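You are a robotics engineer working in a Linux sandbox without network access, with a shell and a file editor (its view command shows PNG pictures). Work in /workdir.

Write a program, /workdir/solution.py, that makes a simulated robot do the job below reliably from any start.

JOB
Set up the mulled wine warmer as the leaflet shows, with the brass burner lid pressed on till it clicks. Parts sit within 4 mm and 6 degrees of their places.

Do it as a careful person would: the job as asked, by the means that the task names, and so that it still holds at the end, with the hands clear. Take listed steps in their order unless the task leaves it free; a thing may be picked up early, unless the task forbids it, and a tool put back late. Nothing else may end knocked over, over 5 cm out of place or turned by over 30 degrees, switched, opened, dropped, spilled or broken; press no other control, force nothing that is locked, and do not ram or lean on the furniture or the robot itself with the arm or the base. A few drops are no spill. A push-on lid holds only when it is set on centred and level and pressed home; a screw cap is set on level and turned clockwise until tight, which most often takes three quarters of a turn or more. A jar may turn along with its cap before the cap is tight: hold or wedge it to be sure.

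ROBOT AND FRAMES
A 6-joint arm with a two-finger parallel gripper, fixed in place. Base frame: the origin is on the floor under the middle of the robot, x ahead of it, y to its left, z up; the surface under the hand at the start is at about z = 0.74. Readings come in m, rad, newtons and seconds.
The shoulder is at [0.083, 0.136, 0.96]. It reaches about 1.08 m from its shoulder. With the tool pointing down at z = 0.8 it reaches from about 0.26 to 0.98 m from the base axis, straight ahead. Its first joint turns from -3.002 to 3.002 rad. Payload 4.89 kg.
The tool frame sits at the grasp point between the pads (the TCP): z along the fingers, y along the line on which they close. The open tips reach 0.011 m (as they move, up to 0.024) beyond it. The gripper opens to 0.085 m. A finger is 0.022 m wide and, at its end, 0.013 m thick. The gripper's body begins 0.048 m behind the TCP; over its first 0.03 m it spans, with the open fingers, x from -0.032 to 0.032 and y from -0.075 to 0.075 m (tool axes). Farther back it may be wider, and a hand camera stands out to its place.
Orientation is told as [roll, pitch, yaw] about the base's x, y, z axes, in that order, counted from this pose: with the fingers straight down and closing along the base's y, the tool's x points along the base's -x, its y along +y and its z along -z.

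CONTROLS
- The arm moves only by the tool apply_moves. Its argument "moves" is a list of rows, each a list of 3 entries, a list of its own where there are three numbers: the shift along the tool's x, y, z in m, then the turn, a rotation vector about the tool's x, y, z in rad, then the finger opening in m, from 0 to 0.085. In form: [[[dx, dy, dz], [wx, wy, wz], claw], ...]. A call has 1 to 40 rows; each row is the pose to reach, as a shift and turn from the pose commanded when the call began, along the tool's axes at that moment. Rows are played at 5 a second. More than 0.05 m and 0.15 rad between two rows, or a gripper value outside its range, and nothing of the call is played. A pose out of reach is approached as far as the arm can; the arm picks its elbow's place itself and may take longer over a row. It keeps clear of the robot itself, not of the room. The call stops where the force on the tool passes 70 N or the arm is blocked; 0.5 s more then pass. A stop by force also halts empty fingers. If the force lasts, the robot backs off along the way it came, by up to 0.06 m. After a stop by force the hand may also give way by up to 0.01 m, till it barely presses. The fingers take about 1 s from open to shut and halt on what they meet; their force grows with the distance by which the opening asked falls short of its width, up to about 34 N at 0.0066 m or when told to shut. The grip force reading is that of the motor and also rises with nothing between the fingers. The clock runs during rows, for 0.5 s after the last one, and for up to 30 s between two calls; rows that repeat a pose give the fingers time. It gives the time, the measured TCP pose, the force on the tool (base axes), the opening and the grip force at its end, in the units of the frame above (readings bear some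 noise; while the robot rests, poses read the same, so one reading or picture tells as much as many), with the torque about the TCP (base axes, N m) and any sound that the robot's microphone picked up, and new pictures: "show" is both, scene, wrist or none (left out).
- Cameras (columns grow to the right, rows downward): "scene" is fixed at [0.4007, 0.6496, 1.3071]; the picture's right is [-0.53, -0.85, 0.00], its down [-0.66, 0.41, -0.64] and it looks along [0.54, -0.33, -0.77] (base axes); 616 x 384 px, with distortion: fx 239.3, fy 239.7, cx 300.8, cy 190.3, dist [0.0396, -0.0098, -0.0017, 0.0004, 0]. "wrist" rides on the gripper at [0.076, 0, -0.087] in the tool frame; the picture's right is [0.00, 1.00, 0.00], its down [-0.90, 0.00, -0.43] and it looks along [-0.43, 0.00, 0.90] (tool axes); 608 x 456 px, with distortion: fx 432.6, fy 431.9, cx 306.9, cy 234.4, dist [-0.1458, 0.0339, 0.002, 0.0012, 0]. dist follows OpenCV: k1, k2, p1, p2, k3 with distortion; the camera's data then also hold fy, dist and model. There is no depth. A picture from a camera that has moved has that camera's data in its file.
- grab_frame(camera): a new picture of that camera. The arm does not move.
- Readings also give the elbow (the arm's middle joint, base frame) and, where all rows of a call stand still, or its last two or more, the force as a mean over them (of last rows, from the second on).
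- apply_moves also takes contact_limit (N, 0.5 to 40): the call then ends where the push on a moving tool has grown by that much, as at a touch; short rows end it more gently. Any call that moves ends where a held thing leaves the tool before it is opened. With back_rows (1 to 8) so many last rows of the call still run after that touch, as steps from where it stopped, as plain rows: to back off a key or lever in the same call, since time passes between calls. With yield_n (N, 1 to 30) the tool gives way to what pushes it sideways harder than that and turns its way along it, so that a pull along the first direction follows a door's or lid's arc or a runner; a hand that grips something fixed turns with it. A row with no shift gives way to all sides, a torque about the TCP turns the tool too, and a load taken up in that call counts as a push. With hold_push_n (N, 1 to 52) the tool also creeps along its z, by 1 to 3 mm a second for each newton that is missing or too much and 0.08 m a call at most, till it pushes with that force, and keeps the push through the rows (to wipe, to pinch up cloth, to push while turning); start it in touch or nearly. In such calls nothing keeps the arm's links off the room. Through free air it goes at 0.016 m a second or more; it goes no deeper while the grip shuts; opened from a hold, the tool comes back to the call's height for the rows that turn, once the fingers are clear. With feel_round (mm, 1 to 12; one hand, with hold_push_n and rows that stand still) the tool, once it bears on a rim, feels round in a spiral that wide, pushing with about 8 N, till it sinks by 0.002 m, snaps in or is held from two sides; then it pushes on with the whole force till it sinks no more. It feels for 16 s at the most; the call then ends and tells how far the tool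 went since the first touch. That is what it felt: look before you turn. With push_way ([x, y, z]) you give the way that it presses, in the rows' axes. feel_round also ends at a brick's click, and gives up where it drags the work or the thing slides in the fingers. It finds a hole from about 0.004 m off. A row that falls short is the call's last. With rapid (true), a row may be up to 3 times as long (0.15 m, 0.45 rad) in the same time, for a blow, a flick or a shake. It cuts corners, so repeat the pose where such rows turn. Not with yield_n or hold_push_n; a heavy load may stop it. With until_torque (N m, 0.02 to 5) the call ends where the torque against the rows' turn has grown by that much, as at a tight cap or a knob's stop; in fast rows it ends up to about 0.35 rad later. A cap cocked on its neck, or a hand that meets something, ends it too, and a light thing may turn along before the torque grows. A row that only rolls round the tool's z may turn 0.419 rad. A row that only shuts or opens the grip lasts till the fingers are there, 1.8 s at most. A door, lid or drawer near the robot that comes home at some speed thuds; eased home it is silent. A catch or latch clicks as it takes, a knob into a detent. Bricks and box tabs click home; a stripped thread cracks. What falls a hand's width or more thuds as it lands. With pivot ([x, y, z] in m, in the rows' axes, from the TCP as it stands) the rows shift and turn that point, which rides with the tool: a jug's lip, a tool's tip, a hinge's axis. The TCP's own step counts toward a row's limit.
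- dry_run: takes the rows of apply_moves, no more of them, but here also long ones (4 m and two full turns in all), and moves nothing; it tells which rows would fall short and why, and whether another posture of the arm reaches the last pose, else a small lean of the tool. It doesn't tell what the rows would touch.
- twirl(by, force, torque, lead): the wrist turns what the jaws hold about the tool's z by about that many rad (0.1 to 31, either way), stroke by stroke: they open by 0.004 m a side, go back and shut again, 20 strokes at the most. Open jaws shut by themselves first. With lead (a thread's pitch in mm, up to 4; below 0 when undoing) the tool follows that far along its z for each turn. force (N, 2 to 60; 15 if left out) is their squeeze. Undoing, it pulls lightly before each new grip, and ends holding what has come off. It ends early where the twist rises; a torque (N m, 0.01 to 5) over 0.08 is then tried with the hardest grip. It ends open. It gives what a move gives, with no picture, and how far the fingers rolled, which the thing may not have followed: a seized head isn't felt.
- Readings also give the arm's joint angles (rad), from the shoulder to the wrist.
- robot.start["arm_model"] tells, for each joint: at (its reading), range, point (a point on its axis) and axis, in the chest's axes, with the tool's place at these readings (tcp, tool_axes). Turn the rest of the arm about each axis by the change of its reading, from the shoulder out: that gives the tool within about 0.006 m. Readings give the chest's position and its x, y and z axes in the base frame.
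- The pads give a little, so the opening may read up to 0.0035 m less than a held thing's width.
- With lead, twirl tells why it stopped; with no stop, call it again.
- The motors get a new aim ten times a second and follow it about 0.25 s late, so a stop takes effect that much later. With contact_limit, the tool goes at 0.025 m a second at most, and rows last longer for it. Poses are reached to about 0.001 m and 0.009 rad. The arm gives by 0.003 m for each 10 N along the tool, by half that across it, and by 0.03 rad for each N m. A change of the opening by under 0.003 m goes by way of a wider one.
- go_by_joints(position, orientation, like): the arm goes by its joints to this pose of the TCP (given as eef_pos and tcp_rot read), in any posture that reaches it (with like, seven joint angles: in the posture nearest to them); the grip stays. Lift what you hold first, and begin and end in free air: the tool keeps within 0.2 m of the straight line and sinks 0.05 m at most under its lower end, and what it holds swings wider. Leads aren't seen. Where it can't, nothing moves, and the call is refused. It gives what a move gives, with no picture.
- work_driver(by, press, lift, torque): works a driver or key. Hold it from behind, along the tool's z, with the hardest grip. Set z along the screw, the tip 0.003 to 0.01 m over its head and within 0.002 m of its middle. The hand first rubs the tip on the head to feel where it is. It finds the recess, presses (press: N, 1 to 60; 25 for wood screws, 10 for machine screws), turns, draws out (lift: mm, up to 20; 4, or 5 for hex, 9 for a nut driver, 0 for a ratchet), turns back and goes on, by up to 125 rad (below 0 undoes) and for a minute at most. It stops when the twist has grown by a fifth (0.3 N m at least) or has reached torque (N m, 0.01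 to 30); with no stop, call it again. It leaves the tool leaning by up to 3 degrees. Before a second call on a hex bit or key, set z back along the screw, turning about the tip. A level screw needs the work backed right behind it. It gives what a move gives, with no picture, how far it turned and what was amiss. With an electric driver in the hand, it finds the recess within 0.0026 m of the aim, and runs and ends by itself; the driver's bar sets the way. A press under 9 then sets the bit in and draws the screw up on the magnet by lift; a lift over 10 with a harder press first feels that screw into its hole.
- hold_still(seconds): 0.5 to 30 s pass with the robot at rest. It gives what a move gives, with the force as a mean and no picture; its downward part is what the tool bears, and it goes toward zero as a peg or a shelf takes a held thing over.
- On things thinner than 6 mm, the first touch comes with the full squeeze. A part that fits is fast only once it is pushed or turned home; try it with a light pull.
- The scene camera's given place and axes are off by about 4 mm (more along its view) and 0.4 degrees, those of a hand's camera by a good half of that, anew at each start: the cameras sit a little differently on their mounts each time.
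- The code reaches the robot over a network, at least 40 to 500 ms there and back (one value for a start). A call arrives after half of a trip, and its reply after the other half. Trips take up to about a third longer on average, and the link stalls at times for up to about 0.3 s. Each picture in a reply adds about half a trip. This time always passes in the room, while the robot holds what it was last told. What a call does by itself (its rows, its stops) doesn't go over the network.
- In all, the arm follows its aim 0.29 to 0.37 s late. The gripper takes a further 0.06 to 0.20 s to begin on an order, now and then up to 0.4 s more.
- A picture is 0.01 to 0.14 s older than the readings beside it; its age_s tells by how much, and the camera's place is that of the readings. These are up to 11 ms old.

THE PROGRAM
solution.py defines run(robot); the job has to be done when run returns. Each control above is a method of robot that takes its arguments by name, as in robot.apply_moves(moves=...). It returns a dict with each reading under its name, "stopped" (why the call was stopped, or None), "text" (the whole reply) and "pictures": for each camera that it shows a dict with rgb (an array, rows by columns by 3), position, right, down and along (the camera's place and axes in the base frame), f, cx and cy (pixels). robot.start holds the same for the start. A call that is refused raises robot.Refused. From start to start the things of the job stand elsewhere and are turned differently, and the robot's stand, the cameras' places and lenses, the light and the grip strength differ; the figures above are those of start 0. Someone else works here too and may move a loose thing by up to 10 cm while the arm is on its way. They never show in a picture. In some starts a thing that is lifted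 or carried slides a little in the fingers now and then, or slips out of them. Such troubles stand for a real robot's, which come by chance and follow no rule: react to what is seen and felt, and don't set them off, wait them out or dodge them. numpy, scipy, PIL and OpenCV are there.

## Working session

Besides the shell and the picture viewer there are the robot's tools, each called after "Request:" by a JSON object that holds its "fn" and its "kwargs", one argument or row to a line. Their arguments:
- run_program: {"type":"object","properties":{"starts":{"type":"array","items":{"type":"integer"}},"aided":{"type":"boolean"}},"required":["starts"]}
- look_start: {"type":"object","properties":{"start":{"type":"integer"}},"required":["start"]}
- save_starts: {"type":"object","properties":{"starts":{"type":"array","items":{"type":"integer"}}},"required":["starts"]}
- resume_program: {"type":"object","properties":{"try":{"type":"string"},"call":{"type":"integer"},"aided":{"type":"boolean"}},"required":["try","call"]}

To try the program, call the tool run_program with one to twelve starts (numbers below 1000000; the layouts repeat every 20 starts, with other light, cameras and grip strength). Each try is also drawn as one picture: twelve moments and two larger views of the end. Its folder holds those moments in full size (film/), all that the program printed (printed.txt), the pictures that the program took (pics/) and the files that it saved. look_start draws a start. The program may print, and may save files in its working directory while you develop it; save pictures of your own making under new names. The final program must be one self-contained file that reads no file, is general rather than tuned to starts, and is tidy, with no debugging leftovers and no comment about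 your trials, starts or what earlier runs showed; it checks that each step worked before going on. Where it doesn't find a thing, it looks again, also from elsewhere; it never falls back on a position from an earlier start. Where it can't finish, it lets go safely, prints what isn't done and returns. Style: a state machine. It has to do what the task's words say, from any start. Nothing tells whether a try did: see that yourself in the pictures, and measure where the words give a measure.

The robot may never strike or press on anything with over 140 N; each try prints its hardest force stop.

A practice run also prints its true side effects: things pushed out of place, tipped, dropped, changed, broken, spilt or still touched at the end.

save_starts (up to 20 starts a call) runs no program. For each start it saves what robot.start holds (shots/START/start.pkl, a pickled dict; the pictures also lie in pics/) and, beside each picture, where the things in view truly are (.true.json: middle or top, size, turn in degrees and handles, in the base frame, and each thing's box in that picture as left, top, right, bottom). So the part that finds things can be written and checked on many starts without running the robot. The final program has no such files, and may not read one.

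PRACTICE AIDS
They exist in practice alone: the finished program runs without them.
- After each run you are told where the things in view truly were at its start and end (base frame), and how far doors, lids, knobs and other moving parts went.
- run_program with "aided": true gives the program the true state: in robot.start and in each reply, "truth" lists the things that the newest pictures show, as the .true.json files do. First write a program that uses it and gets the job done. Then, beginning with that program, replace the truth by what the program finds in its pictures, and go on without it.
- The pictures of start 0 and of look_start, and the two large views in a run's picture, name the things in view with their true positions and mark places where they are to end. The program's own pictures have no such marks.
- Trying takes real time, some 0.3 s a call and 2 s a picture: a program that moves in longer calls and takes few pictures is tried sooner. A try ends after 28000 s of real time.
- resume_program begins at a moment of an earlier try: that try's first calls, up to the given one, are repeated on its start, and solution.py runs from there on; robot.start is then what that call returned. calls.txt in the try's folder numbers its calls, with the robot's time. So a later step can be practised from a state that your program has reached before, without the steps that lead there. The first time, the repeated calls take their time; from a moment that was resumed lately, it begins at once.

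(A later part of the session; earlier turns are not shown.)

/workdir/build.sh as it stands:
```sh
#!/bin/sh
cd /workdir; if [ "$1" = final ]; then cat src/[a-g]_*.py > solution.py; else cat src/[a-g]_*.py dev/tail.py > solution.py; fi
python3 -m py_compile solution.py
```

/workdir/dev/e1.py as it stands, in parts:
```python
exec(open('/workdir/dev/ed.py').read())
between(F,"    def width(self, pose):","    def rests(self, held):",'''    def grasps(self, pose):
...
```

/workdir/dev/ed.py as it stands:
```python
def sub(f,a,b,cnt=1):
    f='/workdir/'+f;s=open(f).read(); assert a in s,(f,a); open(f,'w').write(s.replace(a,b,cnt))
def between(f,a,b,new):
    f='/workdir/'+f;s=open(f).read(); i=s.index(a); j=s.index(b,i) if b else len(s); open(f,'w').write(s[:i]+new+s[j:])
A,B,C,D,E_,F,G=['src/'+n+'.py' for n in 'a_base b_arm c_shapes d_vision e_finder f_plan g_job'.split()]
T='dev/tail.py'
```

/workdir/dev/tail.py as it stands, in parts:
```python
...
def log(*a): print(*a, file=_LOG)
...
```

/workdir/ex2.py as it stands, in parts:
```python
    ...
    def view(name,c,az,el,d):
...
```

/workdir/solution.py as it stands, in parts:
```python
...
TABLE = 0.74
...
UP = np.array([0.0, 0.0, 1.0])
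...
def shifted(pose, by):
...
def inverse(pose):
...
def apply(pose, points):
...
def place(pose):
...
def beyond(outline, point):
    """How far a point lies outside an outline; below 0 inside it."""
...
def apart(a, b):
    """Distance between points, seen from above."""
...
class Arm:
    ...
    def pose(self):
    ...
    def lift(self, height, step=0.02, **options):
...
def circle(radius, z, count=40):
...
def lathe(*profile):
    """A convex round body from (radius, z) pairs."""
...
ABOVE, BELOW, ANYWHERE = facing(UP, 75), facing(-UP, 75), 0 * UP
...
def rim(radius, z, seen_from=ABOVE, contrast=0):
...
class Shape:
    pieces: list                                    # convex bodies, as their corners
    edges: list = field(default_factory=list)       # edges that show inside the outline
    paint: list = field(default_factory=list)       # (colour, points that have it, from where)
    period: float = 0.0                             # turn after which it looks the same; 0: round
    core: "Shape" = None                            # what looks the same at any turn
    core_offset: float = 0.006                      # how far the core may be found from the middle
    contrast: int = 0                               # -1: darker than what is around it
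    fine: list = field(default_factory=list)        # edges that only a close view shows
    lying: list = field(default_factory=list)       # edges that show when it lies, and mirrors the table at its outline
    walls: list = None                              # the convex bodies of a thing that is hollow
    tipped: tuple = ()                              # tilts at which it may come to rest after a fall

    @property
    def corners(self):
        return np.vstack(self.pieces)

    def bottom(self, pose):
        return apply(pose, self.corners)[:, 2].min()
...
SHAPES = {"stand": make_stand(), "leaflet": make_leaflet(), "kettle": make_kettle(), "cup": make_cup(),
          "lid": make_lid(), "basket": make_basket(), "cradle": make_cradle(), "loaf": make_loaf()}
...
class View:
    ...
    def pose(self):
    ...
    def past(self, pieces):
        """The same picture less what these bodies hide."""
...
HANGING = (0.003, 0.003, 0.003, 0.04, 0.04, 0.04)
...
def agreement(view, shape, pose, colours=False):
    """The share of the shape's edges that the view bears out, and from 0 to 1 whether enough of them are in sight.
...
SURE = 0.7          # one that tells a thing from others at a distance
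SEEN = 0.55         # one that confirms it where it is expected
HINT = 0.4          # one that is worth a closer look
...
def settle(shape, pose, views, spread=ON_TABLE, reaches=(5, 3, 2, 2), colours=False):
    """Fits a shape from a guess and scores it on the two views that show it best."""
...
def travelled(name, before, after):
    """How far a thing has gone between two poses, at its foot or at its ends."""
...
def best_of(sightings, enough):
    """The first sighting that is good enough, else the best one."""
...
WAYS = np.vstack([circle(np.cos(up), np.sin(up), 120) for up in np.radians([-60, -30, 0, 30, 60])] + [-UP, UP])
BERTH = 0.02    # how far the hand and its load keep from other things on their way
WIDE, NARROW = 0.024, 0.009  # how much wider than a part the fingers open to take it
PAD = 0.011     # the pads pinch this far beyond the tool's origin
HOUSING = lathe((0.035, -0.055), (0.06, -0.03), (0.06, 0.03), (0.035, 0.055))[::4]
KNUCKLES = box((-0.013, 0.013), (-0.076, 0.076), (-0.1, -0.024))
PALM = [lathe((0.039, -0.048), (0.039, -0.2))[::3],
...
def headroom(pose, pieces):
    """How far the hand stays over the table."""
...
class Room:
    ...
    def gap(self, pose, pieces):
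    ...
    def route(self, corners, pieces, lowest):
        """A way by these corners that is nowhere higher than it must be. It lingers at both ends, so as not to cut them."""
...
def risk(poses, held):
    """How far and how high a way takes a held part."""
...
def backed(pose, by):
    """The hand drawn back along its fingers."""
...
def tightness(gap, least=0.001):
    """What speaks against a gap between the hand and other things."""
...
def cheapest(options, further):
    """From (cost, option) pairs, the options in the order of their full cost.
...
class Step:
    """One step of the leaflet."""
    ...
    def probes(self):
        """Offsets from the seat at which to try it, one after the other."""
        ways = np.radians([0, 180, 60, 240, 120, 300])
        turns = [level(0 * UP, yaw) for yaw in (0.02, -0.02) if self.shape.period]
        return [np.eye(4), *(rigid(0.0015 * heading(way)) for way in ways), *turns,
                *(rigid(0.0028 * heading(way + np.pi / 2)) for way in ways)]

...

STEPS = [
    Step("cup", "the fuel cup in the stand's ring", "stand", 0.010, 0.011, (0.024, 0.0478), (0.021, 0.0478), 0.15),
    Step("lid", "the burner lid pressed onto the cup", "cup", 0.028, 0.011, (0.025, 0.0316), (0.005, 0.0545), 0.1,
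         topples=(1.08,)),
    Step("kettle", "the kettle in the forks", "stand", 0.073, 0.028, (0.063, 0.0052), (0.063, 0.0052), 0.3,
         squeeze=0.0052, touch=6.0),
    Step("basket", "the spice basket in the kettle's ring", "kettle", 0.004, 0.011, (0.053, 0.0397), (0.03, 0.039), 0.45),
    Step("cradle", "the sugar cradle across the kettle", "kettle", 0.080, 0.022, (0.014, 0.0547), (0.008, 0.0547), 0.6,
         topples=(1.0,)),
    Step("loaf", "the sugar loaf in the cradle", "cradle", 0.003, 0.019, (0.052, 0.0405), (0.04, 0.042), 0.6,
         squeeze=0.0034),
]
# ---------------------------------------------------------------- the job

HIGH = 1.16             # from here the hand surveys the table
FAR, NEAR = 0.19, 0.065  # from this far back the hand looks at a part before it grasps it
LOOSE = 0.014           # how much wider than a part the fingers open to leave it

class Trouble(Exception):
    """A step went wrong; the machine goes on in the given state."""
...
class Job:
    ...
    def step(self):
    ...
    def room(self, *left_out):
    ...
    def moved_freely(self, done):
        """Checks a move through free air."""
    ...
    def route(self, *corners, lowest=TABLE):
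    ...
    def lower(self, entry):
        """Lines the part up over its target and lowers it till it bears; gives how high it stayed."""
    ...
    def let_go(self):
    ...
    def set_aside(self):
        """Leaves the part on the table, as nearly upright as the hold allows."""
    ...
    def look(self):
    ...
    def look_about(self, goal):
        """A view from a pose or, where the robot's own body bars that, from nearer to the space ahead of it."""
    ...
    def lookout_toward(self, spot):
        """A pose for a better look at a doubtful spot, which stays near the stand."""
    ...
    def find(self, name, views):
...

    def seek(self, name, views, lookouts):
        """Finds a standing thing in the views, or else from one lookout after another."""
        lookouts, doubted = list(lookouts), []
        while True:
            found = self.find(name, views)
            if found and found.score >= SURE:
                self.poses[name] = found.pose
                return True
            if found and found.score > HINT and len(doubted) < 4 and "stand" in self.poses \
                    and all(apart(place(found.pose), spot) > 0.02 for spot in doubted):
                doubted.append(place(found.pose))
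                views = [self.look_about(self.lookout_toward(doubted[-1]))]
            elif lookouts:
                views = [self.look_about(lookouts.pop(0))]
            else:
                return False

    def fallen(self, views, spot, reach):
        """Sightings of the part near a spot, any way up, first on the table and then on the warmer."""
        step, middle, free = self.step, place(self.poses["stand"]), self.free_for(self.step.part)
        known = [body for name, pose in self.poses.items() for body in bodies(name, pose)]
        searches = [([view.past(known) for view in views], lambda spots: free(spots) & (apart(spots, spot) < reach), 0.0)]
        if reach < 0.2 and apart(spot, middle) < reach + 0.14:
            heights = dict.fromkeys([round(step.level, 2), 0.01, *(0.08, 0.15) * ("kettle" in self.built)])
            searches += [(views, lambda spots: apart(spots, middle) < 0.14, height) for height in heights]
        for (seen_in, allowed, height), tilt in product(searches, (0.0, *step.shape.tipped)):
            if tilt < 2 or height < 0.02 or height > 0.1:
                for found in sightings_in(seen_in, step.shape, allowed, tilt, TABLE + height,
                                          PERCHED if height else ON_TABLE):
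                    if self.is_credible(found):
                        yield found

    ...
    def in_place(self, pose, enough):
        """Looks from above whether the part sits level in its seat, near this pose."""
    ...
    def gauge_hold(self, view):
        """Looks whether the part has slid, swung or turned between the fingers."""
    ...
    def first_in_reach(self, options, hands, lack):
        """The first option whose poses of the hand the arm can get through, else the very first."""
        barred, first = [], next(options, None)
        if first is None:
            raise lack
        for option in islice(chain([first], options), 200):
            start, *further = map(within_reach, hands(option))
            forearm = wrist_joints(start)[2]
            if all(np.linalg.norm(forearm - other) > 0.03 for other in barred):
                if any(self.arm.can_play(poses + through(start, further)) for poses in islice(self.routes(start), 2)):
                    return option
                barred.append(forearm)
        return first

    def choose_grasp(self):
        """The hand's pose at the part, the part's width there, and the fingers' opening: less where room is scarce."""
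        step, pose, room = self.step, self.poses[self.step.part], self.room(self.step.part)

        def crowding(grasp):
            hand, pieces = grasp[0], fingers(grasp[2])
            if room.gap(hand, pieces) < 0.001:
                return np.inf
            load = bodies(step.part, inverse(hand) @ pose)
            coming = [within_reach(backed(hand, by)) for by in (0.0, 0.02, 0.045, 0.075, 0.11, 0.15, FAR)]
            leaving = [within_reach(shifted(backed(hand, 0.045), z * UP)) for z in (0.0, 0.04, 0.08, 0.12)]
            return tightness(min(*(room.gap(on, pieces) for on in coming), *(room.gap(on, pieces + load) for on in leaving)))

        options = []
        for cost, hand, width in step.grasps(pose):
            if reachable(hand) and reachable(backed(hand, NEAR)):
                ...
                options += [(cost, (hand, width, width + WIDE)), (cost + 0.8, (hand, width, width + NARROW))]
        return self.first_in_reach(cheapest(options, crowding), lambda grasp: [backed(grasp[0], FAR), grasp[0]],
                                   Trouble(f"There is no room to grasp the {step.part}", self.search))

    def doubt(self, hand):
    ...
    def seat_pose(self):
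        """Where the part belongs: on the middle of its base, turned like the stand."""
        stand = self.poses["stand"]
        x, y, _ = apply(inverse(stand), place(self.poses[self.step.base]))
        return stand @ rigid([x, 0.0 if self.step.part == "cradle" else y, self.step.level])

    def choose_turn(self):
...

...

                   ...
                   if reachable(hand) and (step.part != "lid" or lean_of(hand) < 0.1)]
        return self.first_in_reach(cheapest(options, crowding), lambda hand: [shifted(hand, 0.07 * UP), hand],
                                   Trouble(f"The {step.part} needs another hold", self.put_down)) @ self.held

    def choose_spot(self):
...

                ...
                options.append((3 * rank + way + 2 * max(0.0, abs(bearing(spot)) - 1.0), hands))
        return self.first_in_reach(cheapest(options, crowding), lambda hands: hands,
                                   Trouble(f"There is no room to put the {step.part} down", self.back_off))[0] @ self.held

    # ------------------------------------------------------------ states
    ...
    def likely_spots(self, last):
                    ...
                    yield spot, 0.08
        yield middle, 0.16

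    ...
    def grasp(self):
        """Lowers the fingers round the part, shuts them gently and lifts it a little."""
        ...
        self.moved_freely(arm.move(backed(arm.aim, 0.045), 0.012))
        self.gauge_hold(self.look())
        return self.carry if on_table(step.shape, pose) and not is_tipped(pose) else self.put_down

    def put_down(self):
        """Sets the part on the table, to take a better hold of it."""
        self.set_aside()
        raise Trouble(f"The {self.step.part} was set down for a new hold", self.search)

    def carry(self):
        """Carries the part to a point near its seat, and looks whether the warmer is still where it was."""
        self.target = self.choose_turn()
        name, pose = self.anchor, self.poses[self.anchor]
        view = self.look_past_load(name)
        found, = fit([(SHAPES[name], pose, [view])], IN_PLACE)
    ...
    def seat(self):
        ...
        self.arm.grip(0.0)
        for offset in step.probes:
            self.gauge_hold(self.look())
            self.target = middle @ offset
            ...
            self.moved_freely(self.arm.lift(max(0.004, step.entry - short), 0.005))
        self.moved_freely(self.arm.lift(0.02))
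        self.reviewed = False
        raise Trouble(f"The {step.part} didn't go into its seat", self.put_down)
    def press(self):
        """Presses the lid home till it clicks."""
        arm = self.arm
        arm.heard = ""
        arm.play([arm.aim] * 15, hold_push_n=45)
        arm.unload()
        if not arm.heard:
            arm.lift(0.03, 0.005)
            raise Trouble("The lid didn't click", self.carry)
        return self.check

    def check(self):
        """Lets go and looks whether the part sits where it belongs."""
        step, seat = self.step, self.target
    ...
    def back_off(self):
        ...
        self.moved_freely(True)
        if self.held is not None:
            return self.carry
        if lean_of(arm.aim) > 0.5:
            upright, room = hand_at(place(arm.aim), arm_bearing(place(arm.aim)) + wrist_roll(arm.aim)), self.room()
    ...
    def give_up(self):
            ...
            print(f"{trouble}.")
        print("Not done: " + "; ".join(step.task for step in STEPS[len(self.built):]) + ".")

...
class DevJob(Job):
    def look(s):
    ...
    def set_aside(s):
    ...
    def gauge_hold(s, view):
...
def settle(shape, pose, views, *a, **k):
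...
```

View /tmp/m.png

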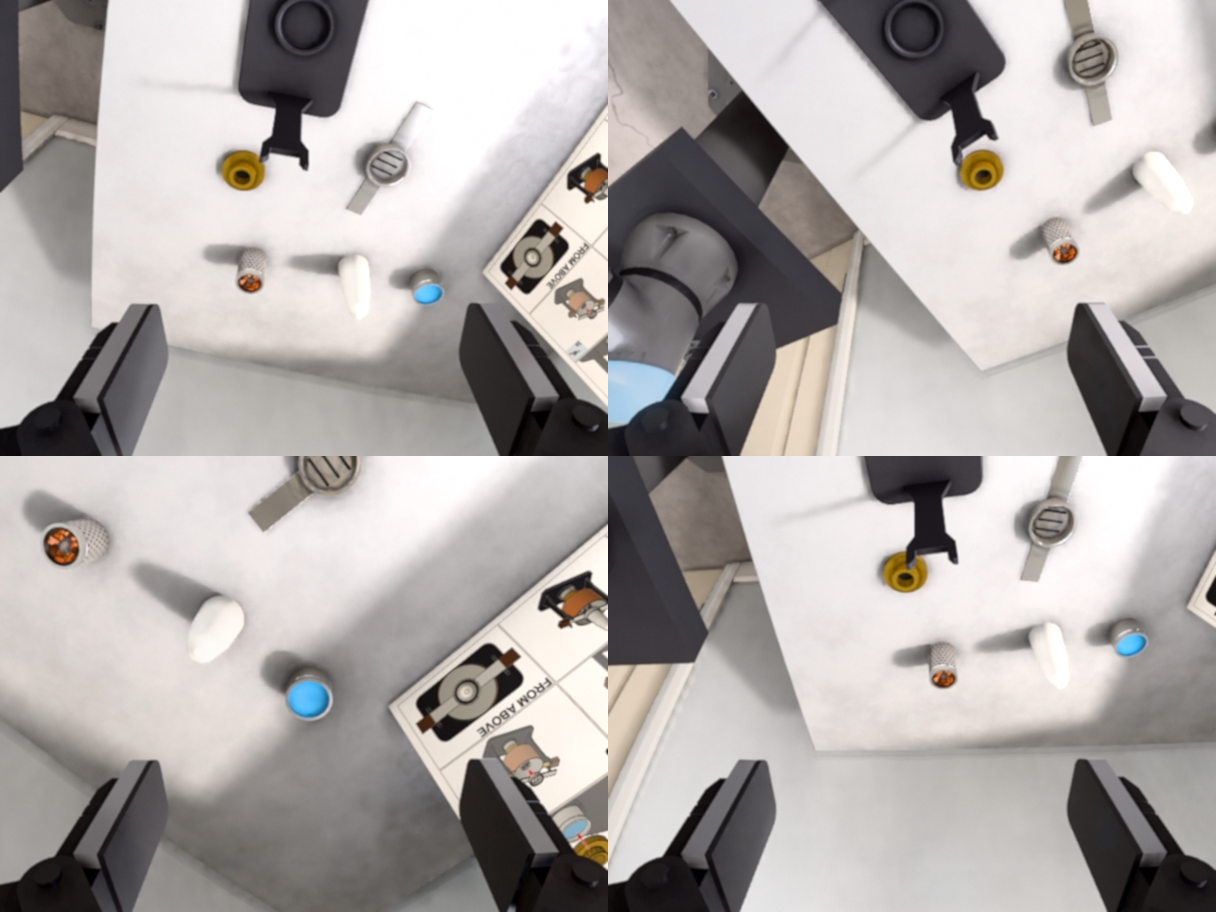

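```bash
cd /workdir; cat > dev/marg.py <<'E'
import sys,glob,re,collections,numpy as np
S=collections.defaultdict(list)
for run in sys.argv[1:]:
  for d in sorted(glob.glob(f'/workdir/runs/{run}_start*')):
    L=open(d+'/log.txt').read().split('\n'); state=None; last=None; best={}
    for i,l in enumerate(L):
        if l.startswith('=='):
            if state=='survey':
                for k,v in best.items(): S['survey',k].append((v,d[-3:]))
            if state=='grasp' and first and not L[i-1].startswith('!!'): S['grasp',first[0]].append((first[1],d[-3:]))
            state=l.split()[1]; best={}; first=None
        m=re.match(r'\s+settle (\w+) (\d+) ([\d.]+)',l)
        if m:
            last=(m[1],float(m[3])); best[m[1]]=max(best.get(m[1],0),last[1]); first=first or last
        if 'FOLLOW' in l and 'True' in l and 'tilt 0.0' in l: S['follow',last[0]].append((last[1],d[-3:]))
        if 'CHECKED' in l: S['check',last[0]].append((last[1],d[-3:]))
for k in sorted(S):
    v=sorted(S[k]); print(k,len(v),'med %.2f'%v[len(v)//2][0],v[:4])
E
python3 dev/marg.py 026 037 038
```

```text
('check', 'basket') 32 med 0.94 [(0.83, '369'), (0.84, '365'), (0.86, '309'), (0.89, '362')]
('check', 'cradle') 32 med 0.88 [(0.75, '360'), (0.78, '370'), (0.81, '300'), (0.83, '375')]
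('check', 'cup') 32 med 0.91 [(0.86, '360'), (0.86, '364'), (0.86, '375'), (0.87, '300')]
('check', 'kettle') 32 med 0.86 [(0.78, '360'), (0.78, '375'), (0.81, '362'), (0.81, '372')]
('check', 'lid') 32 med 0.86 [(0.8, '362'), (0.82, '307'), (0.82, '376'), (0.83, '361')]
('check', 'loaf') 32 med 0.86 [(0.74, '369'), (0.77, '306'), (0.78, '372'), (0.79, '300')]
('follow', 'basket') 75 med 0.87 [(0.6, '365'), (0.64, '365'), (0.76, '305'), (0.77, '305')]
('follow', 'cradle') 75 med 0.89 [(0.75, '378'), (0.79, '371'), (0.79, '378'), (0.8, '371')]
('follow', 'cup') 78 med 0.94 [(0.81, '375'), (0.82, '375'), (0.83, '375'), (0.84, '300')]
('follow', 'kettle') 68 med 0.89 [(0.72, '360'), (0.76, '300'), (0.77, '375'), (0.79, '300')]
('follow', 'lid') 78 med 0.97 [(0.86, '300'), (0.88, '365'), (0.9, '310'), (0.91, '300')]
('follow', 'loaf') 72 med 0.99 [(0.83, '300'), (0.84, '304'), (0.87, '375'), (0.88, '300')]
('grasp', 'basket') 36 med 0.87 [(0.67, '303'), (0.78, '370'), (0.81, '365'), (0.81, '371')]
('grasp', 'cradle') 34 med 0.93 [(0.74, '360'), (0.81, '375'), (0.83, '308'), (0.85, '375')]
('grasp', 'cup') 36 med 0.92 [(0.71, '360'), (0.83, '308'), (0.84, '375'), (0.87, '300')]
('grasp', 'kettle') 33 med 0.80 [(0.64, '360'), (0.7, '375'), (0.71, '300'), (0.71, '366')]
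('grasp', 'lid') 34 med 0.98 [(0.84, '360'), (0.93, '300'), (0.93, '375'), (0.95, '308')]
('grasp', 'loaf') 34 med 0.95 [(0.86, '372'), (0.89, '307'), (0.9, '376'), (0.9, '379')]
('survey', 'basket') 32 med 0.80 [(0.7, '375'), (0.75, '372'), (0.77, '302'), (0.78, '301')]
('survey', 'cradle') 32 med 0.87 [(0.72, '362'), (0.73, '302'), (0.75, '375'), (0.76, '308')]
('survey', 'cup') 32 med 0.93 [(0.62, '300'), (0.68, '365'), (0.69, '375'), (0.73, '303')]
('survey', 'kettle') 32 med 0.82 [(0.71, '303'), (0.74, '371'), (0.76, '308'), (0.77, '370')]
('survey', 'leaflet') 32 med 0.79 [(0.72, '306'), (0.75, '309'), (0.75, '371'), (0.75, '374')]
('survey', 'lid') 32 med 1.00 [(0.95, '304'), (0.95, '367'), (0.95, '374'), (0.96, '375')]
('survey', 'loaf') 32 med 1.00 [(0.77, '375'), (0.78, '300'), (0.92, '362'), (0.95, '303')]
('survey', 'stand') 32 med 0.99 [(0.91, '302'), (0.93, '363'), (0.94, '311'), (0.94, '377')]
```

```bash
cd /workdir; cp -r src src_v4; python3 - <<'E'
exec(open('/workdir/dev/ed.py').read())
between(G,'    def seek(self','    def fallen(self','''    def sightings_of(self, name, views, lookouts):
        """Sightings of a standing thing: in the views, from nearer to doubtful spots, and from each lookout."""
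        lookouts, doubted = list(lookouts), []
        while True:
            found = self.find(name, views)
            if found:
                yield found
            is_new = found and found.score > HINT and all(apart(place(found.pose), spot) > 0.02 for spot in doubted)
            if is_new and len(doubted) < 4 and "stand" in self.poses:
                doubted.append(place(found.pose))
                views = [self.look_about(self.lookout_toward(doubted[-1]))]
            elif lookouts:
                views = [self.look_about(lookouts.pop(0))]
            else:
                return

    def seek(self, name, views, lookouts):
        """Finds a standing thing, by one sure sighting or by three fair ones that agree."""
        fair = []
        for found in self.sightings_of(name, views, lookouts):
            if found.score >= SEEN:
                if found.score >= SURE or sum(travelled(name, found.pose, pose) < 0.008 for pose in fair) >= 2:
                    self.poses[name] = found.pose
                    return True
                fair.append(found.pose)
        return False

''')
between(G,'''        for offset in step.probes:
            self.gauge_hold(self.look())''','''        self.moved_freely(self.arm.lift(0.02))
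        self.reviewed = False''','''        self.gauge_hold(self.look())
        for offset in step.probes:
            self.target = middle @ offset
            for _ in range(2):
                held, short = self.held, self.lower(step.entry)
                if -0.0055 < short < (0.0048 if step.part == "lid" else 0.0035):
                    return self.press if step.part == "lid" else self.check
                self.moved_freely(self.arm.lift(max(0.004, step.entry - short), 0.005))
                self.gauge_hold(self.look())
                has_slid = travelled(step.part, held, self.held) > 0.002
                if short > 0 and not has_slid:
                    break
''')
sub(F,"ways = np.radians([0, 180, 60, 240, 120, 300])","ways = np.radians([90, 270, 30, 210, 150, 330])")
sub(G,'''        """Where the part belongs: on the middle of its base, turned like the stand."""
        stand = self.poses["stand"]
        x, y, _ = apply(inverse(stand), place(self.poses[self.step.base]))
''','''        """Where the part belongs: on its base, turned like the stand, with its play used toward the middle."""
        stand = self.poses["stand"]
        x, y, _ = 0.75 * apply(inverse(stand), place(self.poses[self.step.base]))
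''')
E
./build.sh final; awk 'length>120{c++} END{print c" long lines"}' solution.py; python3 -m pyflakes solution.py 2>&1 | head; python3 - <<'E'
import re,ast
s=open('/workdir/solution.py').read()
names=set()
for n in ast.walk(ast.parse(s)):
    if isinstance(n,(ast.FunctionDef,ast.ClassDef)): names.add(n.name)
    if isinstance(n,(ast.Import,ast.ImportFrom)):
        for a in n.names: names.add(a.asname or a.name)
    if isinstance(n,ast.Name) and isinstance(n.ctx,ast.Store): names.add(n.id)
print([n for n in names if len(re.findall(r'\b'+n+r'\b',s))<2])
E
grep -n '.\{121,\}' solution.py
```

```text
16 long lines
python3.13: No module named pyflakes
[]
403:    return Shape([body, *ends], [lip, rim(0.06, 0.08), *sides], [("warm", np.vstack([wall, *handles]), ANYWHERE)], np.pi,
435:    core = Shape([], paint=[("dark", circle(0.042, 0.043, 16), ANYWHERE), ("light", circle(0.075, 0.043, 12), ANYWHERE)])
766:    for score, spot, number in sorted(zip(best[peaks], shifts[peaks], scores[peaks].argmax(1)), key=lambda peak: -peak[0]):
951:        other = best_of((settle(shape, guess, [view], HANGING, (20, 13, 8, 5, 3, 2, 2)) for guess in guesses), SURE + 0.05)
1015:        return pose[2, 3] + (lacks[:, rising] / WAYS[rising, 2]).min(1).max(initial=BERTH + 0.005 - headroom(pose, pieces))
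1018:        """A way by these corners that is nowhere higher than it must be. It lingers at both ends, so as not to cut them."""
1182:    Step("basket", "the spice basket in the kettle's ring", "kettle", 0.004, 0.011, (0.053, 0.0397), (0.03, 0.039), 0.45),
1415:        searches = [([view.past(known) for view in views], lambda spots: free(spots) & (apart(spots, spot) < reach), 0.0)]
1427:        """Whether a sighting is no known mistake and, if it is off the table, leans on something and wasn't there before."""
1516:        hands = cheapest(islice(roomy, 10), lambda hand: 10 * risk(self.route(here, hand) + self.route(hand, over), self.held))
1548:            return tightness(min(*(room.gap(on, pieces) for on in coming), *(room.gap(on, pieces + load) for on in leaving)))
1606:                                   Trouble(f"There is no room to put the {step.part} down", self.back_off))[0] @ self.held
1655:        if name != "lid" and travelled(name, self.seat_pose(), self.poses[name]) < 0.008 and self.in_place(self.seat_pose(), SURE):
1664:            for found in sorted(self.fallen([self.look_about(lookout)], middle, 0.75), key=lambda found: -found.score)[:2]:
1666:                if found.score > HINT + max(0.0, beyond(self.area, spot)) and all(apart(spot, other) > 0.06 for other in doubted):
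1746:        if (agreement(view, SHAPES[name], found)[0] < HINT or travelled(name, pose, found) > 0.003) and not self.reviewed:
```

```bash
cd /workdir; python3 - <<'E'
exec(open('/workdir/dev/ed.py').read())
sub(C,'''    return Shape([body, *ends], [lip, rim(0.06, 0.08), *sides], [("warm", np.vstack([wall, *handles]), ANYWHERE)], np.pi,
                 Shape([body], [lip], [("copper", wall, ANYWHERE)]), 0.009,
                 walls=[lathe((0.058, 0.0), (0.058, 0.004)), *staves, *ends])
''','''    core = Shape([body], [lip], [("copper", wall, ANYWHERE)])
    paint = [("warm", np.vstack([wall, *handles]), ANYWHERE)]
    return Shape([body, *ends], [lip, rim(0.06, 0.08), *sides], paint, np.pi, core, 0.009,
                 walls=[lathe((0.058, 0.0), (0.058, 0.004)), *staves, *ends])
''')
sub(C,'''    core = Shape([], paint=[("dark", circle(0.042, 0.043, 16), ANYWHERE), ("light", circle(0.075, 0.043, 12), ANYWHERE)])
''','''    core = Shape([], paint=[("dark", circle(0.042, 0.043, 16), ANYWHERE),
                            ("light", circle(0.075, 0.043, 12), ANYWHERE)])
''')
sub(C,'''    lying: list = field(default_factory=list)       # edges that show when it lies, and mirrors the table at its outline
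''','''    lying: list = field(default_factory=list)       # edges that stand in for a faint outline when it lies
''')
sub(D,'''    for score, spot, number in sorted(zip(best[peaks], shifts[peaks], scores[peaks].argmax(1)), key=lambda peak: -peak[0]):
''','''    ranked = sorted(zip(best[peaks], shifts[peaks], scores[peaks].argmax(1)), key=lambda peak: -peak[0])
    for score, spot, number in ranked:
''')
sub(E_,'''        other = best_of((settle(shape, guess, [view], HANGING, (20, 13, 8, 5, 3, 2, 2)) for guess in guesses), SURE + 0.05)
''','''        others = (settle(shape, guess, [view], HANGING, (20, 13, 8, 5, 3, 2, 2)) for guess in guesses)
        other = best_of(others, SURE + 0.05)
''')
sub(F,'''        return pose[2, 3] + (lacks[:, rising] / WAYS[rising, 2]).min(1).max(initial=BERTH + 0.005 - headroom(pose, pieces))
''','''        for_table = BERTH + 0.005 - headroom(pose, pieces)
        return pose[2, 3] + (lacks[:, rising] / WAYS[rising, 2]).min(1).max(initial=for_table)
''')
sub(F,'''"""A way by these corners that is nowhere higher than it must be. It lingers at both ends, so as not to cut them."""''',
 '''"""A way by these corners, nowhere higher than it must be. It lingers at both ends, so as not to cut them."""''')
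between(F,'STEPS = [',None,'''STEPS = [
    Step("cup", "the fuel cup in the stand's ring", base="stand", rise=0.010, entry=0.011,
         pinch=(0.024, 0.0478), waist=(0.021, 0.0478), lean=0.15),
    Step("lid", "the burner lid pressed onto the cup", base="cup", rise=0.028, entry=0.011,
         pinch=(0.025, 0.0316), waist=(0.005, 0.0545), lean=0.1, topples=(1.08,)),
    Step("kettle", "the kettle in the forks", base="stand", rise=0.073, entry=0.028,
         pinch=(0.063, 0.0052), waist=(0.063, 0.0052), lean=0.3, squeeze=0.0052, touch=6.0),
    Step("basket", "the spice basket in the kettle's ring", base="kettle", rise=0.004, entry=0.011,
         pinch=(0.053, 0.0397), waist=(0.03, 0.039), lean=0.45),
    Step("cradle", "the sugar cradle across the kettle", base="kettle", rise=0.080, entry=0.022,
         pinch=(0.014, 0.0547), waist=(0.008, 0.0547), lean=0.6, topples=(1.0,)),
    Step("loaf", "the sugar loaf in the cradle", base="cradle", rise=0.003, entry=0.019,
         pinch=(0.052, 0.0405), waist=(0.04, 0.042), lean=0.6, squeeze=0.0034),
]


''')
sub(G,'''        searches = [([view.past(known) for view in views], lambda spots: free(spots) & (apart(spots, spot) < reach), 0.0)]
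''','''        past_known = [view.past(known) for view in views]
        searches = [(past_known, lambda spots: free(spots) & (apart(spots, spot) < reach), 0.0)]
''')
sub(G,'''"""Whether a sighting is no known mistake and, if it is off the table, leans on something and wasn't there before."""''',
 '''"""Whether a sighting is no known mistake and, if it is off the table, is new and leans on something."""''')
sub(G,'''        hands = cheapest(islice(roomy, 10), lambda hand: 10 * risk(self.route(here, hand) + self.route(hand, over), self.held))
''','''        hands = cheapest(islice(roomy, 10),
                         lambda hand: 10 * risk(self.route(here, hand) + self.route(hand, over), self.held))
''')
sub(G,'''            return tightness(min(*(room.gap(on, pieces) for on in coming), *(room.gap(on, pieces + load) for on in leaving)))
''','''            gaps = [room.gap(on, pieces) for on in coming] + [room.gap(on, pieces + load) for on in leaving]
            return tightness(min(gaps))
''')
sub(G,'''        return self.first_in_reach(cheapest(options, crowding), lambda hands: hands,
                                   Trouble(f"There is no room to put the {step.part} down", self.back_off))[0] @ self.held
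''','''        lack = Trouble(f"There is no room to put the {step.part} down", self.back_off)
        return self.first_in_reach(cheapest(options, crowding), lambda hands: hands, lack)[0] @ self.held
''')
sub(G,'''        return self.first_in_reach(cheapest(options, crowding), lambda hand: [shifted(hand, 0.07 * UP), hand],
                                   Trouble(f"The {step.part} needs another hold", self.put_down)) @ self.held
''','''        lack = Trouble(f"The {step.part} needs another hold", self.put_down)
        hand = self.first_in_reach(cheapest(options, crowding), lambda hand: [shifted(hand, 0.07 * UP), hand], lack)
        return hand @ self.held
''')
sub(G,'''        return self.first_in_reach(cheapest(options, crowding), lambda grasp: [backed(grasp[0], FAR), grasp[0]],
                                   Trouble(f"There is no room to grasp the {step.part}", self.search))
''','''        lack = Trouble(f"There is no room to grasp the {step.part}", self.search)
        return self.first_in_reach(cheapest(options, crowding), lambda grasp: [backed(grasp[0], FAR), grasp[0]], lack)
''')
sub(G,'''        """The first option whose poses of the hand the arm can get through, else the very first."""
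''','''        """The first option whose poses of the hand the arm can get through, else the very first.

        hands gives an option's poses; lack is the trouble to raise where there is no option at all.
        """
''')
sub(G,'''        if name != "lid" and travelled(name, self.seat_pose(), self.poses[name]) < 0.008 and self.in_place(self.seat_pose(), SURE):
''','''        seat = self.seat_pose()
        if name != "lid" and travelled(name, seat, self.poses[name]) < 0.008 and self.in_place(seat, SURE):
''')
between(G,'''            for found in sorted(self.fallen([self.look_about(lookout)]''','''        yield middle, 0.16''','''            sightings = self.fallen([self.look_about(lookout)], middle, 0.75)
            for found in sorted(sightings, key=lambda found: -found.score)[:2]:
                spot = place(found.pose)
                is_new = all(apart(spot, other) > 0.06 for other in doubted)
                if is_new and found.score > HINT + max(0.0, beyond(self.area, spot)):
                    doubted.append(spot)
                    yield spot, 0.08
''')
sub(G,'''        if (agreement(view, SHAPES[name], found)[0] < HINT or travelled(name, pose, found) > 0.003) and not self.reviewed:
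''','''        is_there = agreement(view, SHAPES[name], found)[0] >= HINT and travelled(name, pose, found) <= 0.003
        if not is_there and not self.reviewed:
''')
between(G,'''        try:
            if self.held is not None:
                self.set_aside()''','''        print("Not done: "''','''        arm = self.arm
        try:
            if self.held is not None:
                self.set_aside()
        except (Trouble, self.robot.Refused) as trouble:
            print(f"{trouble}.")
        if self.held is not None:
            arm.lift(TABLE - arm.aim[2, 3], 0.005, contact_limit=self.step.touch)
            self.let_go()
        arm.lift(max(0.0, 1.05 - arm.aim[2, 3]), contact_limit=10)
''')
sub(G,'''FAR, NEAR = 0.19, 0.065  # from this far back the hand looks at a part before it grasps it
''','''FAR = 0.19              # from this far back it looks at a part before it grasps it
NEAR = 0.065            # and then from this far
''')
sub(F,'''BERTH = 0.02    # how far the hand and its load keep from other things on their way
WIDE, NARROW = 0.024, 0.009  # how much wider than a part the fingers open to take it
PAD = 0.011     # the pads pinch this far beyond the tool's origin
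''','''BERTH = 0.02    # how far the hand and its load keep from other things on their way
WIDE = 0.024    # how much wider than a part the fingers open to take it
NARROW = 0.009  # the same, where room is scarce
PAD = 0.011     # the pads pinch this far beyond the tool's origin
''')
E
for f in src/[a-f]_*.py; do python3 - "$f" <<'E'
import sys
s=open(sys.argv[1]).read().rstrip('\n')+'\n\n\n'; open(sys.argv[1],'w').write(s)
E
done; python3 - <<'E'
import glob
for f in glob.glob('/workdir/src/[b-g]_*.py'):
    s=open(f).read().lstrip('\n'); open(f,'w').write(s)
E
./build.sh final; grep -n '.\{121,\}' solution.py; grep -n -B3 '^# -----' solution.py | cut -c1-90 | head -50; grep -n -i -E "debug|trial|run [0-9]|todo|start [0-9]" solution.py; wc -l solution.py
```

```text
24-FINGERS_DOWN = np.diag([-1.0, 1.0, -1.0])
25-
26-
27:# ---------------------------------------------------------------- poses
--
118-    return np.linalg.norm(np.subtract(a, b)[..., :2], axis=-1)
119-
120-
121:# ---------------------------------------------------------------- the arm
--
293-            self.take_posture(facing, -0.1, 1.55)
294-
295-
296:# ---------------------------------------------------------------- shapes
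--
486-    return both_ends(pad) + both_ends(link)
487-
488-
489:# ---------------------------------------------------------------- pictures
--
849-    return edges, max(ramp(seen.mean(), 0.2, 0.7), ramp(seen.sum(), 40, 130))
850-
851-
852:# ---------------------------------------------------------------- finding things
--
967-    return pose @ level(0 * UP, spin) if found.score > SEEN and abs(spin) > 0.012 else
968-
969-
970:# ---------------------------------------------------------------- room to move
--
1198-]
1199-
1200-
1201:# ---------------------------------------------------------------- the job
1866 solution.py
```

Request:
{"fn": "run_program", "kwargs": {
  "starts": [400,401,402,403,404,405,406,407,408,409]
}}

```text
start 400: the program ran to its end; ended at 410 s after 234 calls; force stops 0; side effects: none; picture: runs/039_start400/film.png
truly, at the start (base frame, m): iron warmer stand middle [0.527, 0.148, 0.825], turned 91.0 degrees; fuel cup middle [0.633, -0.074, 0.757], turned 119.0 degrees; copper kettle middle [0.571, 0.544, 0.784], turned 140.0 degrees; spice basket middle [0.543, 0.0, 0.769], turned 68.0 degrees; sugar cradle middle [0.69, -0.226, 0.748], turned -43.0 degrees; sugar loaf middle [0.713, 0.119, 0.791], turned -86.0 degrees; brass burner lid middle [0.399, 0.03, 0.751], turned 148.0 degrees
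truly, at the end (base frame, m): iron warmer stand middle [0.527, 0.148, 0.825], turned 91.0 degrees; fuel cup middle [0.527, 0.147, 0.767], turned -180.0 degrees; copper kettle middle [0.528, 0.148, 0.857], turned 91.0 degrees; spice basket middle [0.527, 0.147, 0.846], turned 124.0 degrees; sugar cradle middle [0.528, 0.147, 0.902], turned 91.0 degrees; sugar loaf middle [0.527, 0.148, 0.947], turned -77.0 degrees
The mulled wine warmer is set up.

start 401: the program ran to its end; ended at 410 s after 245 calls; force stops 0; side effects: none; picture: runs/039_start401/film.png
truly, at the start (base frame, m): iron warmer stand middle [0.675, 0.204, 0.825], turned 5.0 degrees; fuel cup middle [0.5, -0.049, 0.757], turned -176.0 degrees; copper kettle middle [0.632, 0.425, 0.784], turned -146.0 degrees; spice basket middle [0.694, -0.223, 0.769], turned 88.0 degrees; sugar cradle middle [0.73, 0.01, 0.748], turned -73.0 degrees; sugar loaf middle [0.78, -0.228, 0.791], turned 175.0 degrees; brass burner lid middle [0.615, -0.189, 0.751], turned -120.0 degrees; leaflet middle [0.925, 0.092, 0.873], turned -87.0 degrees
truly, at the end (base frame, m): iron warmer stand middle [0.675, 0.204, 0.825], turned 5.0 degrees; fuel cup middle [0.676, 0.205, 0.767], turned -86.0 degrees; copper kettle middle [0.674, 0.205, 0.857], turned -175.0 degrees; spice basket middle [0.674, 0.204, 0.846], turned 127.0 degrees; sugar cradle middle [0.674, 0.205, 0.902], turned 5.0 degrees; sugar loaf middle [0.674, 0.206, 0.947], turned -150.0 degrees; leaflet middle [0.925, 0.092, 0.873], turned -87.0 degrees
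The cup has moved.
The cup has moved.
The mulled wine warmer is set up.

start 402: the program ran to its end; ended at 508 s after 307 calls; force stops 0; side effects: none; picture: runs/039_start402/film.png
truly, at the start (base frame, m): iron warmer stand middle [0.461, -0.315, 0.825], turned -70.0 degrees; fuel cup middle [0.532, -0.521, 0.757], turned -125.0 degrees; copper kettle middle [0.714, -0.185, 0.784], turned 172.0 degrees; spice basket middle [0.299, -0.653, 0.769], turned -130.0 degrees; sugar cradle middle [0.43, -0.813, 0.748], turned 128.0 degrees; sugar loaf middle [0.451, -0.547, 0.791], turned -126.0 degrees; brass burner lid middle [0.349, -0.422, 0.751], turned 143.0 degrees
truly, at the end (base frame, m): iron warmer stand middle [0.461, -0.315, 0.825], turned -70.0 degrees; copper kettle middle [0.46, -0.315, 0.857], turned 110.0 degrees; spice basket middle [0.461, -0.316, 0.846], turned -97.0 degrees; sugar cradle middle [0.46, -0.314, 0.902], turned 110.0 degrees; sugar loaf middle [0.46, -0.314, 0.947], turned -101.0 degrees
The cradle slipped out of the fingers.
The loaf slipped out of the fingers.
The mulled wine warmer is set up.

start 403: the program ran to its end; ended at 462 s after 257 calls; force stops 0; side effects: none; picture: runs/039_start403/film.png
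truly, at the start (base frame, m): iron warmer stand middle [0.78, -0.106, 0.825], turned 23.0 degrees; fuel cup middle [0.609, -0.47, 0.757], turned -48.0 degrees; copper kettle middle [0.933, -0.202, 0.784], turned -137.0 degrees; spice basket middle [0.42, -0.52, 0.769], turned -175.0 degrees; sugar cradle middle [0.549, -0.268, 0.748], turned 54.0 degrees; sugar loaf middle [0.622, -0.58, 0.791], turned 50.0 degrees; brass burner lid middle [0.772, -0.336, 0.751], turned -82.0 degrees
truly, at the end (base frame, m): iron warmer stand middle [0.78, -0.106, 0.825], turned 23.0 degrees; fuel cup middle [0.78, -0.107, 0.767], turned -22.0 degrees; copper kettle middle [0.781, -0.106, 0.857], turned -157.0 degrees; spice basket middle [0.781, -0.107, 0.846], turned -124.0 degrees; sugar cradle middle [0.78, -0.107, 0.902], turned -157.0 degrees; sugar loaf middle [0.78, -0.107, 0.947], turned 82.0 degrees
The mulled wine warmer is set up.

start 404: the program ran to its end; ended at 410 s after 248 calls; force stops 0; side effects: none; picture: runs/039_start404/film.png
truly, at the start (base frame, m): iron warmer stand middle [0.532, -0.439, 0.825], turned -149.0 degrees; fuel cup middle [0.355, -0.4, 0.757], turned -94.0 degrees; copper kettle middle [0.718, -0.223, 0.784], turned 87.0 degrees; spice basket middle [0.204, -0.44, 0.769], turned -16.0 degrees; sugar cradle middle [0.318, -0.592, 0.748], turned -146.0 degrees; sugar loaf middle [0.533, -0.816, 0.791], turned 83.0 degrees; brass burner lid middle [0.24, -0.761, 0.751], turned 84.0 degrees
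truly, at the end (base frame, m): iron warmer stand middle [0.532, -0.439, 0.825], turned -149.0 degrees; copper kettle middle [0.531, -0.439, 0.857], turned 31.0 degrees; spice basket middle [0.53, -0.439, 0.846], turned 42.0 degrees; sugar cradle middle [0.531, -0.44, 0.902], turned 31.0 degrees; sugar loaf middle [0.531, -0.44, 0.947], turned 25.0 degrees; leaflet middle [0.766, -0.647, 0.873], turned -146.0 degrees
The mulled wine warmer is set up.

start 405: the program ran to its end; ended at 779 s after 364 calls; force stops 0; side effects: none; picture: runs/039_start405/film.png
truly, at the start (base frame, m): iron warmer stand middle [0.291, -0.568, 0.825], turned -65.0 degrees; fuel cup middle [0.11, -0.388, 0.757], turned 154.0 degrees; copper kettle middle [0.56, -0.489, 0.784], turned -139.0 degrees; spice basket middle [0.099, -0.747, 0.769], turned 27.0 degrees; sugar cradle middle [0.025, -0.633, 0.748], turned 157.0 degrees; sugar loaf middle [-0.123, -0.765, 0.791], turned -18.0 degrees; brass burner lid middle [0.057, -0.504, 0.751], turned 77.0 degrees
truly, at the end (base frame, m): iron warmer stand middle [0.291, -0.568, 0.825], turned -65.0 degrees; copper kettle middle [0.29, -0.569, 0.857], turned -65.0 degrees; spice basket middle [0.289, -0.568, 0.846], turned -65.0 degrees; sugar cradle middle [0.292, -0.568, 0.902], turned 114.0 degrees; sugar loaf middle [0.292, -0.568, 0.947], turned 3.0 degrees
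The basket slipped out of the fingers.
The basket was set down for a new hold.
The basket was set down for a new hold.
The mulled wine warmer is set up.

start 406: the program ran to its end; ended at 530 s after 339 calls; force stops 0; side effects: none; picture: runs/039_start406/film.png
truly, at the start (base frame, m): iron warmer stand middle [0.542, -0.333, 0.825], turned -39.0 degrees; fuel cup middle [0.386, -0.435, 0.757], turned -47.0 degrees; copper kettle middle [0.768, -0.192, 0.784], turned 66.0 degrees; spice basket middle [0.315, -0.497, 0.769], turned -136.0 degrees; sugar cradle middle [0.315, -0.627, 0.748], turned 37.0 degrees; sugar loaf middle [0.568, -0.533, 0.791], turned -27.0 degrees; brass burner lid middle [0.47, -0.658, 0.751], turned 141.0 degrees
truly, at the end (base frame, m): iron warmer stand middle [0.542, -0.333, 0.825], turned -39.0 degrees; copper kettle middle [0.542, -0.332, 0.857], turned 141.0 degrees; spice basket middle [0.542, -0.332, 0.846], turned -112.0 degrees; sugar cradle middle [0.542, -0.333, 0.902], turned 141.0 degrees; sugar loaf middle [0.541, -0.334, 0.947], turned -17.0 degrees; leaflet middle [0.813, -0.535, 0.873], turned -135.0 degrees
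The kettle slipped out of the fingers.
The kettle slipped out of the fingers.
The cradle slipped out of the fingers.
The mulled wine warmer is set up.

start 407: the program ran to its end; ended at 427 s after 262 calls; force stops 0; side effects: none; picture: runs/039_start407/film.png
truly, at the start (base frame, m): iron warmer stand middle [0.599, -0.243, 0.825], turned 70.0 degrees; fuel cup middle [0.405, -0.305, 0.757], turned -53.0 degrees; copper kettle middle [0.845, -0.135, 0.784], turned 112.0 degrees; spice basket middle [0.504, -0.611, 0.769], turned -162.0 degrees; sugar cradle middle [0.603, -0.509, 0.748], turned -168.0 degrees; sugar loaf middle [0.483, -0.708, 0.791], turned 50.0 degrees; brass burner lid middle [0.263, -0.465, 0.751], turned 55.0 degrees
truly, at the end (base frame, m): iron warmer stand middle [0.6, -0.243, 0.825], turned 70.0 degrees; fuel cup middle [0.6, -0.244, 0.767], turned -56.0 degrees; copper kettle middle [0.6, -0.244, 0.857], turned 70.0 degrees; spice basket middle [0.6, -0.244, 0.846], turned -159.0 degrees; sugar cradle middle [0.6, -0.244, 0.902], turned 70.0 degrees; sugar loaf middle [0.6, -0.244, 0.947], turned 85.0 degrees; brass burner lid middle [0.6, -0.244, 0.789], turned 78.0 degrees
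The loaf slipped out of the fingers.
The mulled wine warmer is set up.

start 408: the program ran to its end; ended at 454 s after 270 calls; force stops 0; side effects: none; picture: runs/039_start408/film.png
truly, at the start (base frame, m): iron warmer stand middle [0.51, -0.363, 0.825], turned 142.0 degrees; fuel cup middle [0.463, -0.659, 0.757], turned 148.0 degrees; copper kettle middle [0.807, -0.331, 0.784], turned 34.0 degrees; spice basket middle [0.523, -0.727, 0.769], turned 101.0 degrees; sugar cradle middle [0.6, -0.545, 0.748], turned -105.0 degrees; sugar loaf middle [0.588, -0.775, 0.791], turned -93.0 degrees; brass burner lid middle [0.347, -0.563, 0.751], turned -138.0 degrees
truly, at the end (base frame, m): iron warmer stand middle [0.51, -0.363, 0.825], turned 142.0 degrees; copper kettle middle [0.51, -0.363, 0.857], turned -38.0 degrees; spice basket middle [0.51, -0.363, 0.846], turned 108.0 degrees; sugar cradle middle [0.51, -0.363, 0.902], turned -38.0 degrees; sugar loaf middle [0.51, -0.363, 0.947], turned -85.0 degrees
The cradle slipped out of the fingers.
The mulled wine warmer is set up.

start 409: the program ran to its end; ended at 470 s after 258 calls; force stops 0; side effects: none; picture: runs/039_start409/film.png
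truly, at the start (base frame, m): iron warmer stand middle [0.551, -0.411, 0.825], turned 126.0 degrees; fuel cup middle [0.382, -0.425, 0.757], turned -40.0 degrees; copper kettle middle [0.774, -0.317, 0.784], turned -141.0 degrees; spice basket middle [0.37, -0.851, 0.769], turned -162.0 degrees; sugar cradle middle [0.424, -0.649, 0.748], turned -118.0 degrees; sugar loaf middle [0.353, -0.572, 0.791], turned -12.0 degrees; brass burner lid middle [0.472, -0.766, 0.751], turned -36.0 degrees
truly, at the end (base frame, m): iron warmer stand middle [0.551, -0.411, 0.825], turned 126.0 degrees; copper kettle middle [0.551, -0.411, 0.857], turned 125.0 degrees; spice basket middle [0.551, -0.411, 0.846], turned -139.0 degrees; sugar cradle middle [0.551, -0.41, 0.902], turned -55.0 degrees; sugar loaf middle [0.55, -0.41, 0.947], turned 4.0 degrees; leaflet middle [0.795, -0.623, 0.873], turned -131.0 degrees
The cup isn't between the fingers.
The cup has moved.
The mulled wine warmer is set up.
```

```bash
cd /workdir; cp solution.py final_v5.py; rm -rf src_v5; cp -r src src_v5; head -5 runs/039_start406/calls.txt | cut -c1-200; grep -i -E "hold_push|snap|click|heard" runs/039_start406/calls.txt | cut -c1-250 | head; ls runs/039_start406/film runs/039_start406/pics | head -30 | tr '\n' ' '
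```

```text
1 0.1 s grab_frame
2 1.6 s dry_run
3 6.3 s apply_moves
4 6.4 s grab_frame
5 6.6 s dry_run
runs/039_start406/film: 00_0s.png 01_20s.png 02_69s.png 03_86s.png 04_116s.png 05_145s.png 06_184s.png 07_237s.png 08_298s.png 09_354s.png 10_436s.png 11_530s.png  runs/039_start406/pics: 000_scene.json 000_scene.png 000_wrist.json 000_wrist.png 001_scene.json 001_scene.png 005_wrist.json 005_wrist.png 008_wrist.json 008_wrist.png 012_wrist.json 012_wrist.png 015_wrist.json 015_wrist.png 019_wrist.json 
```

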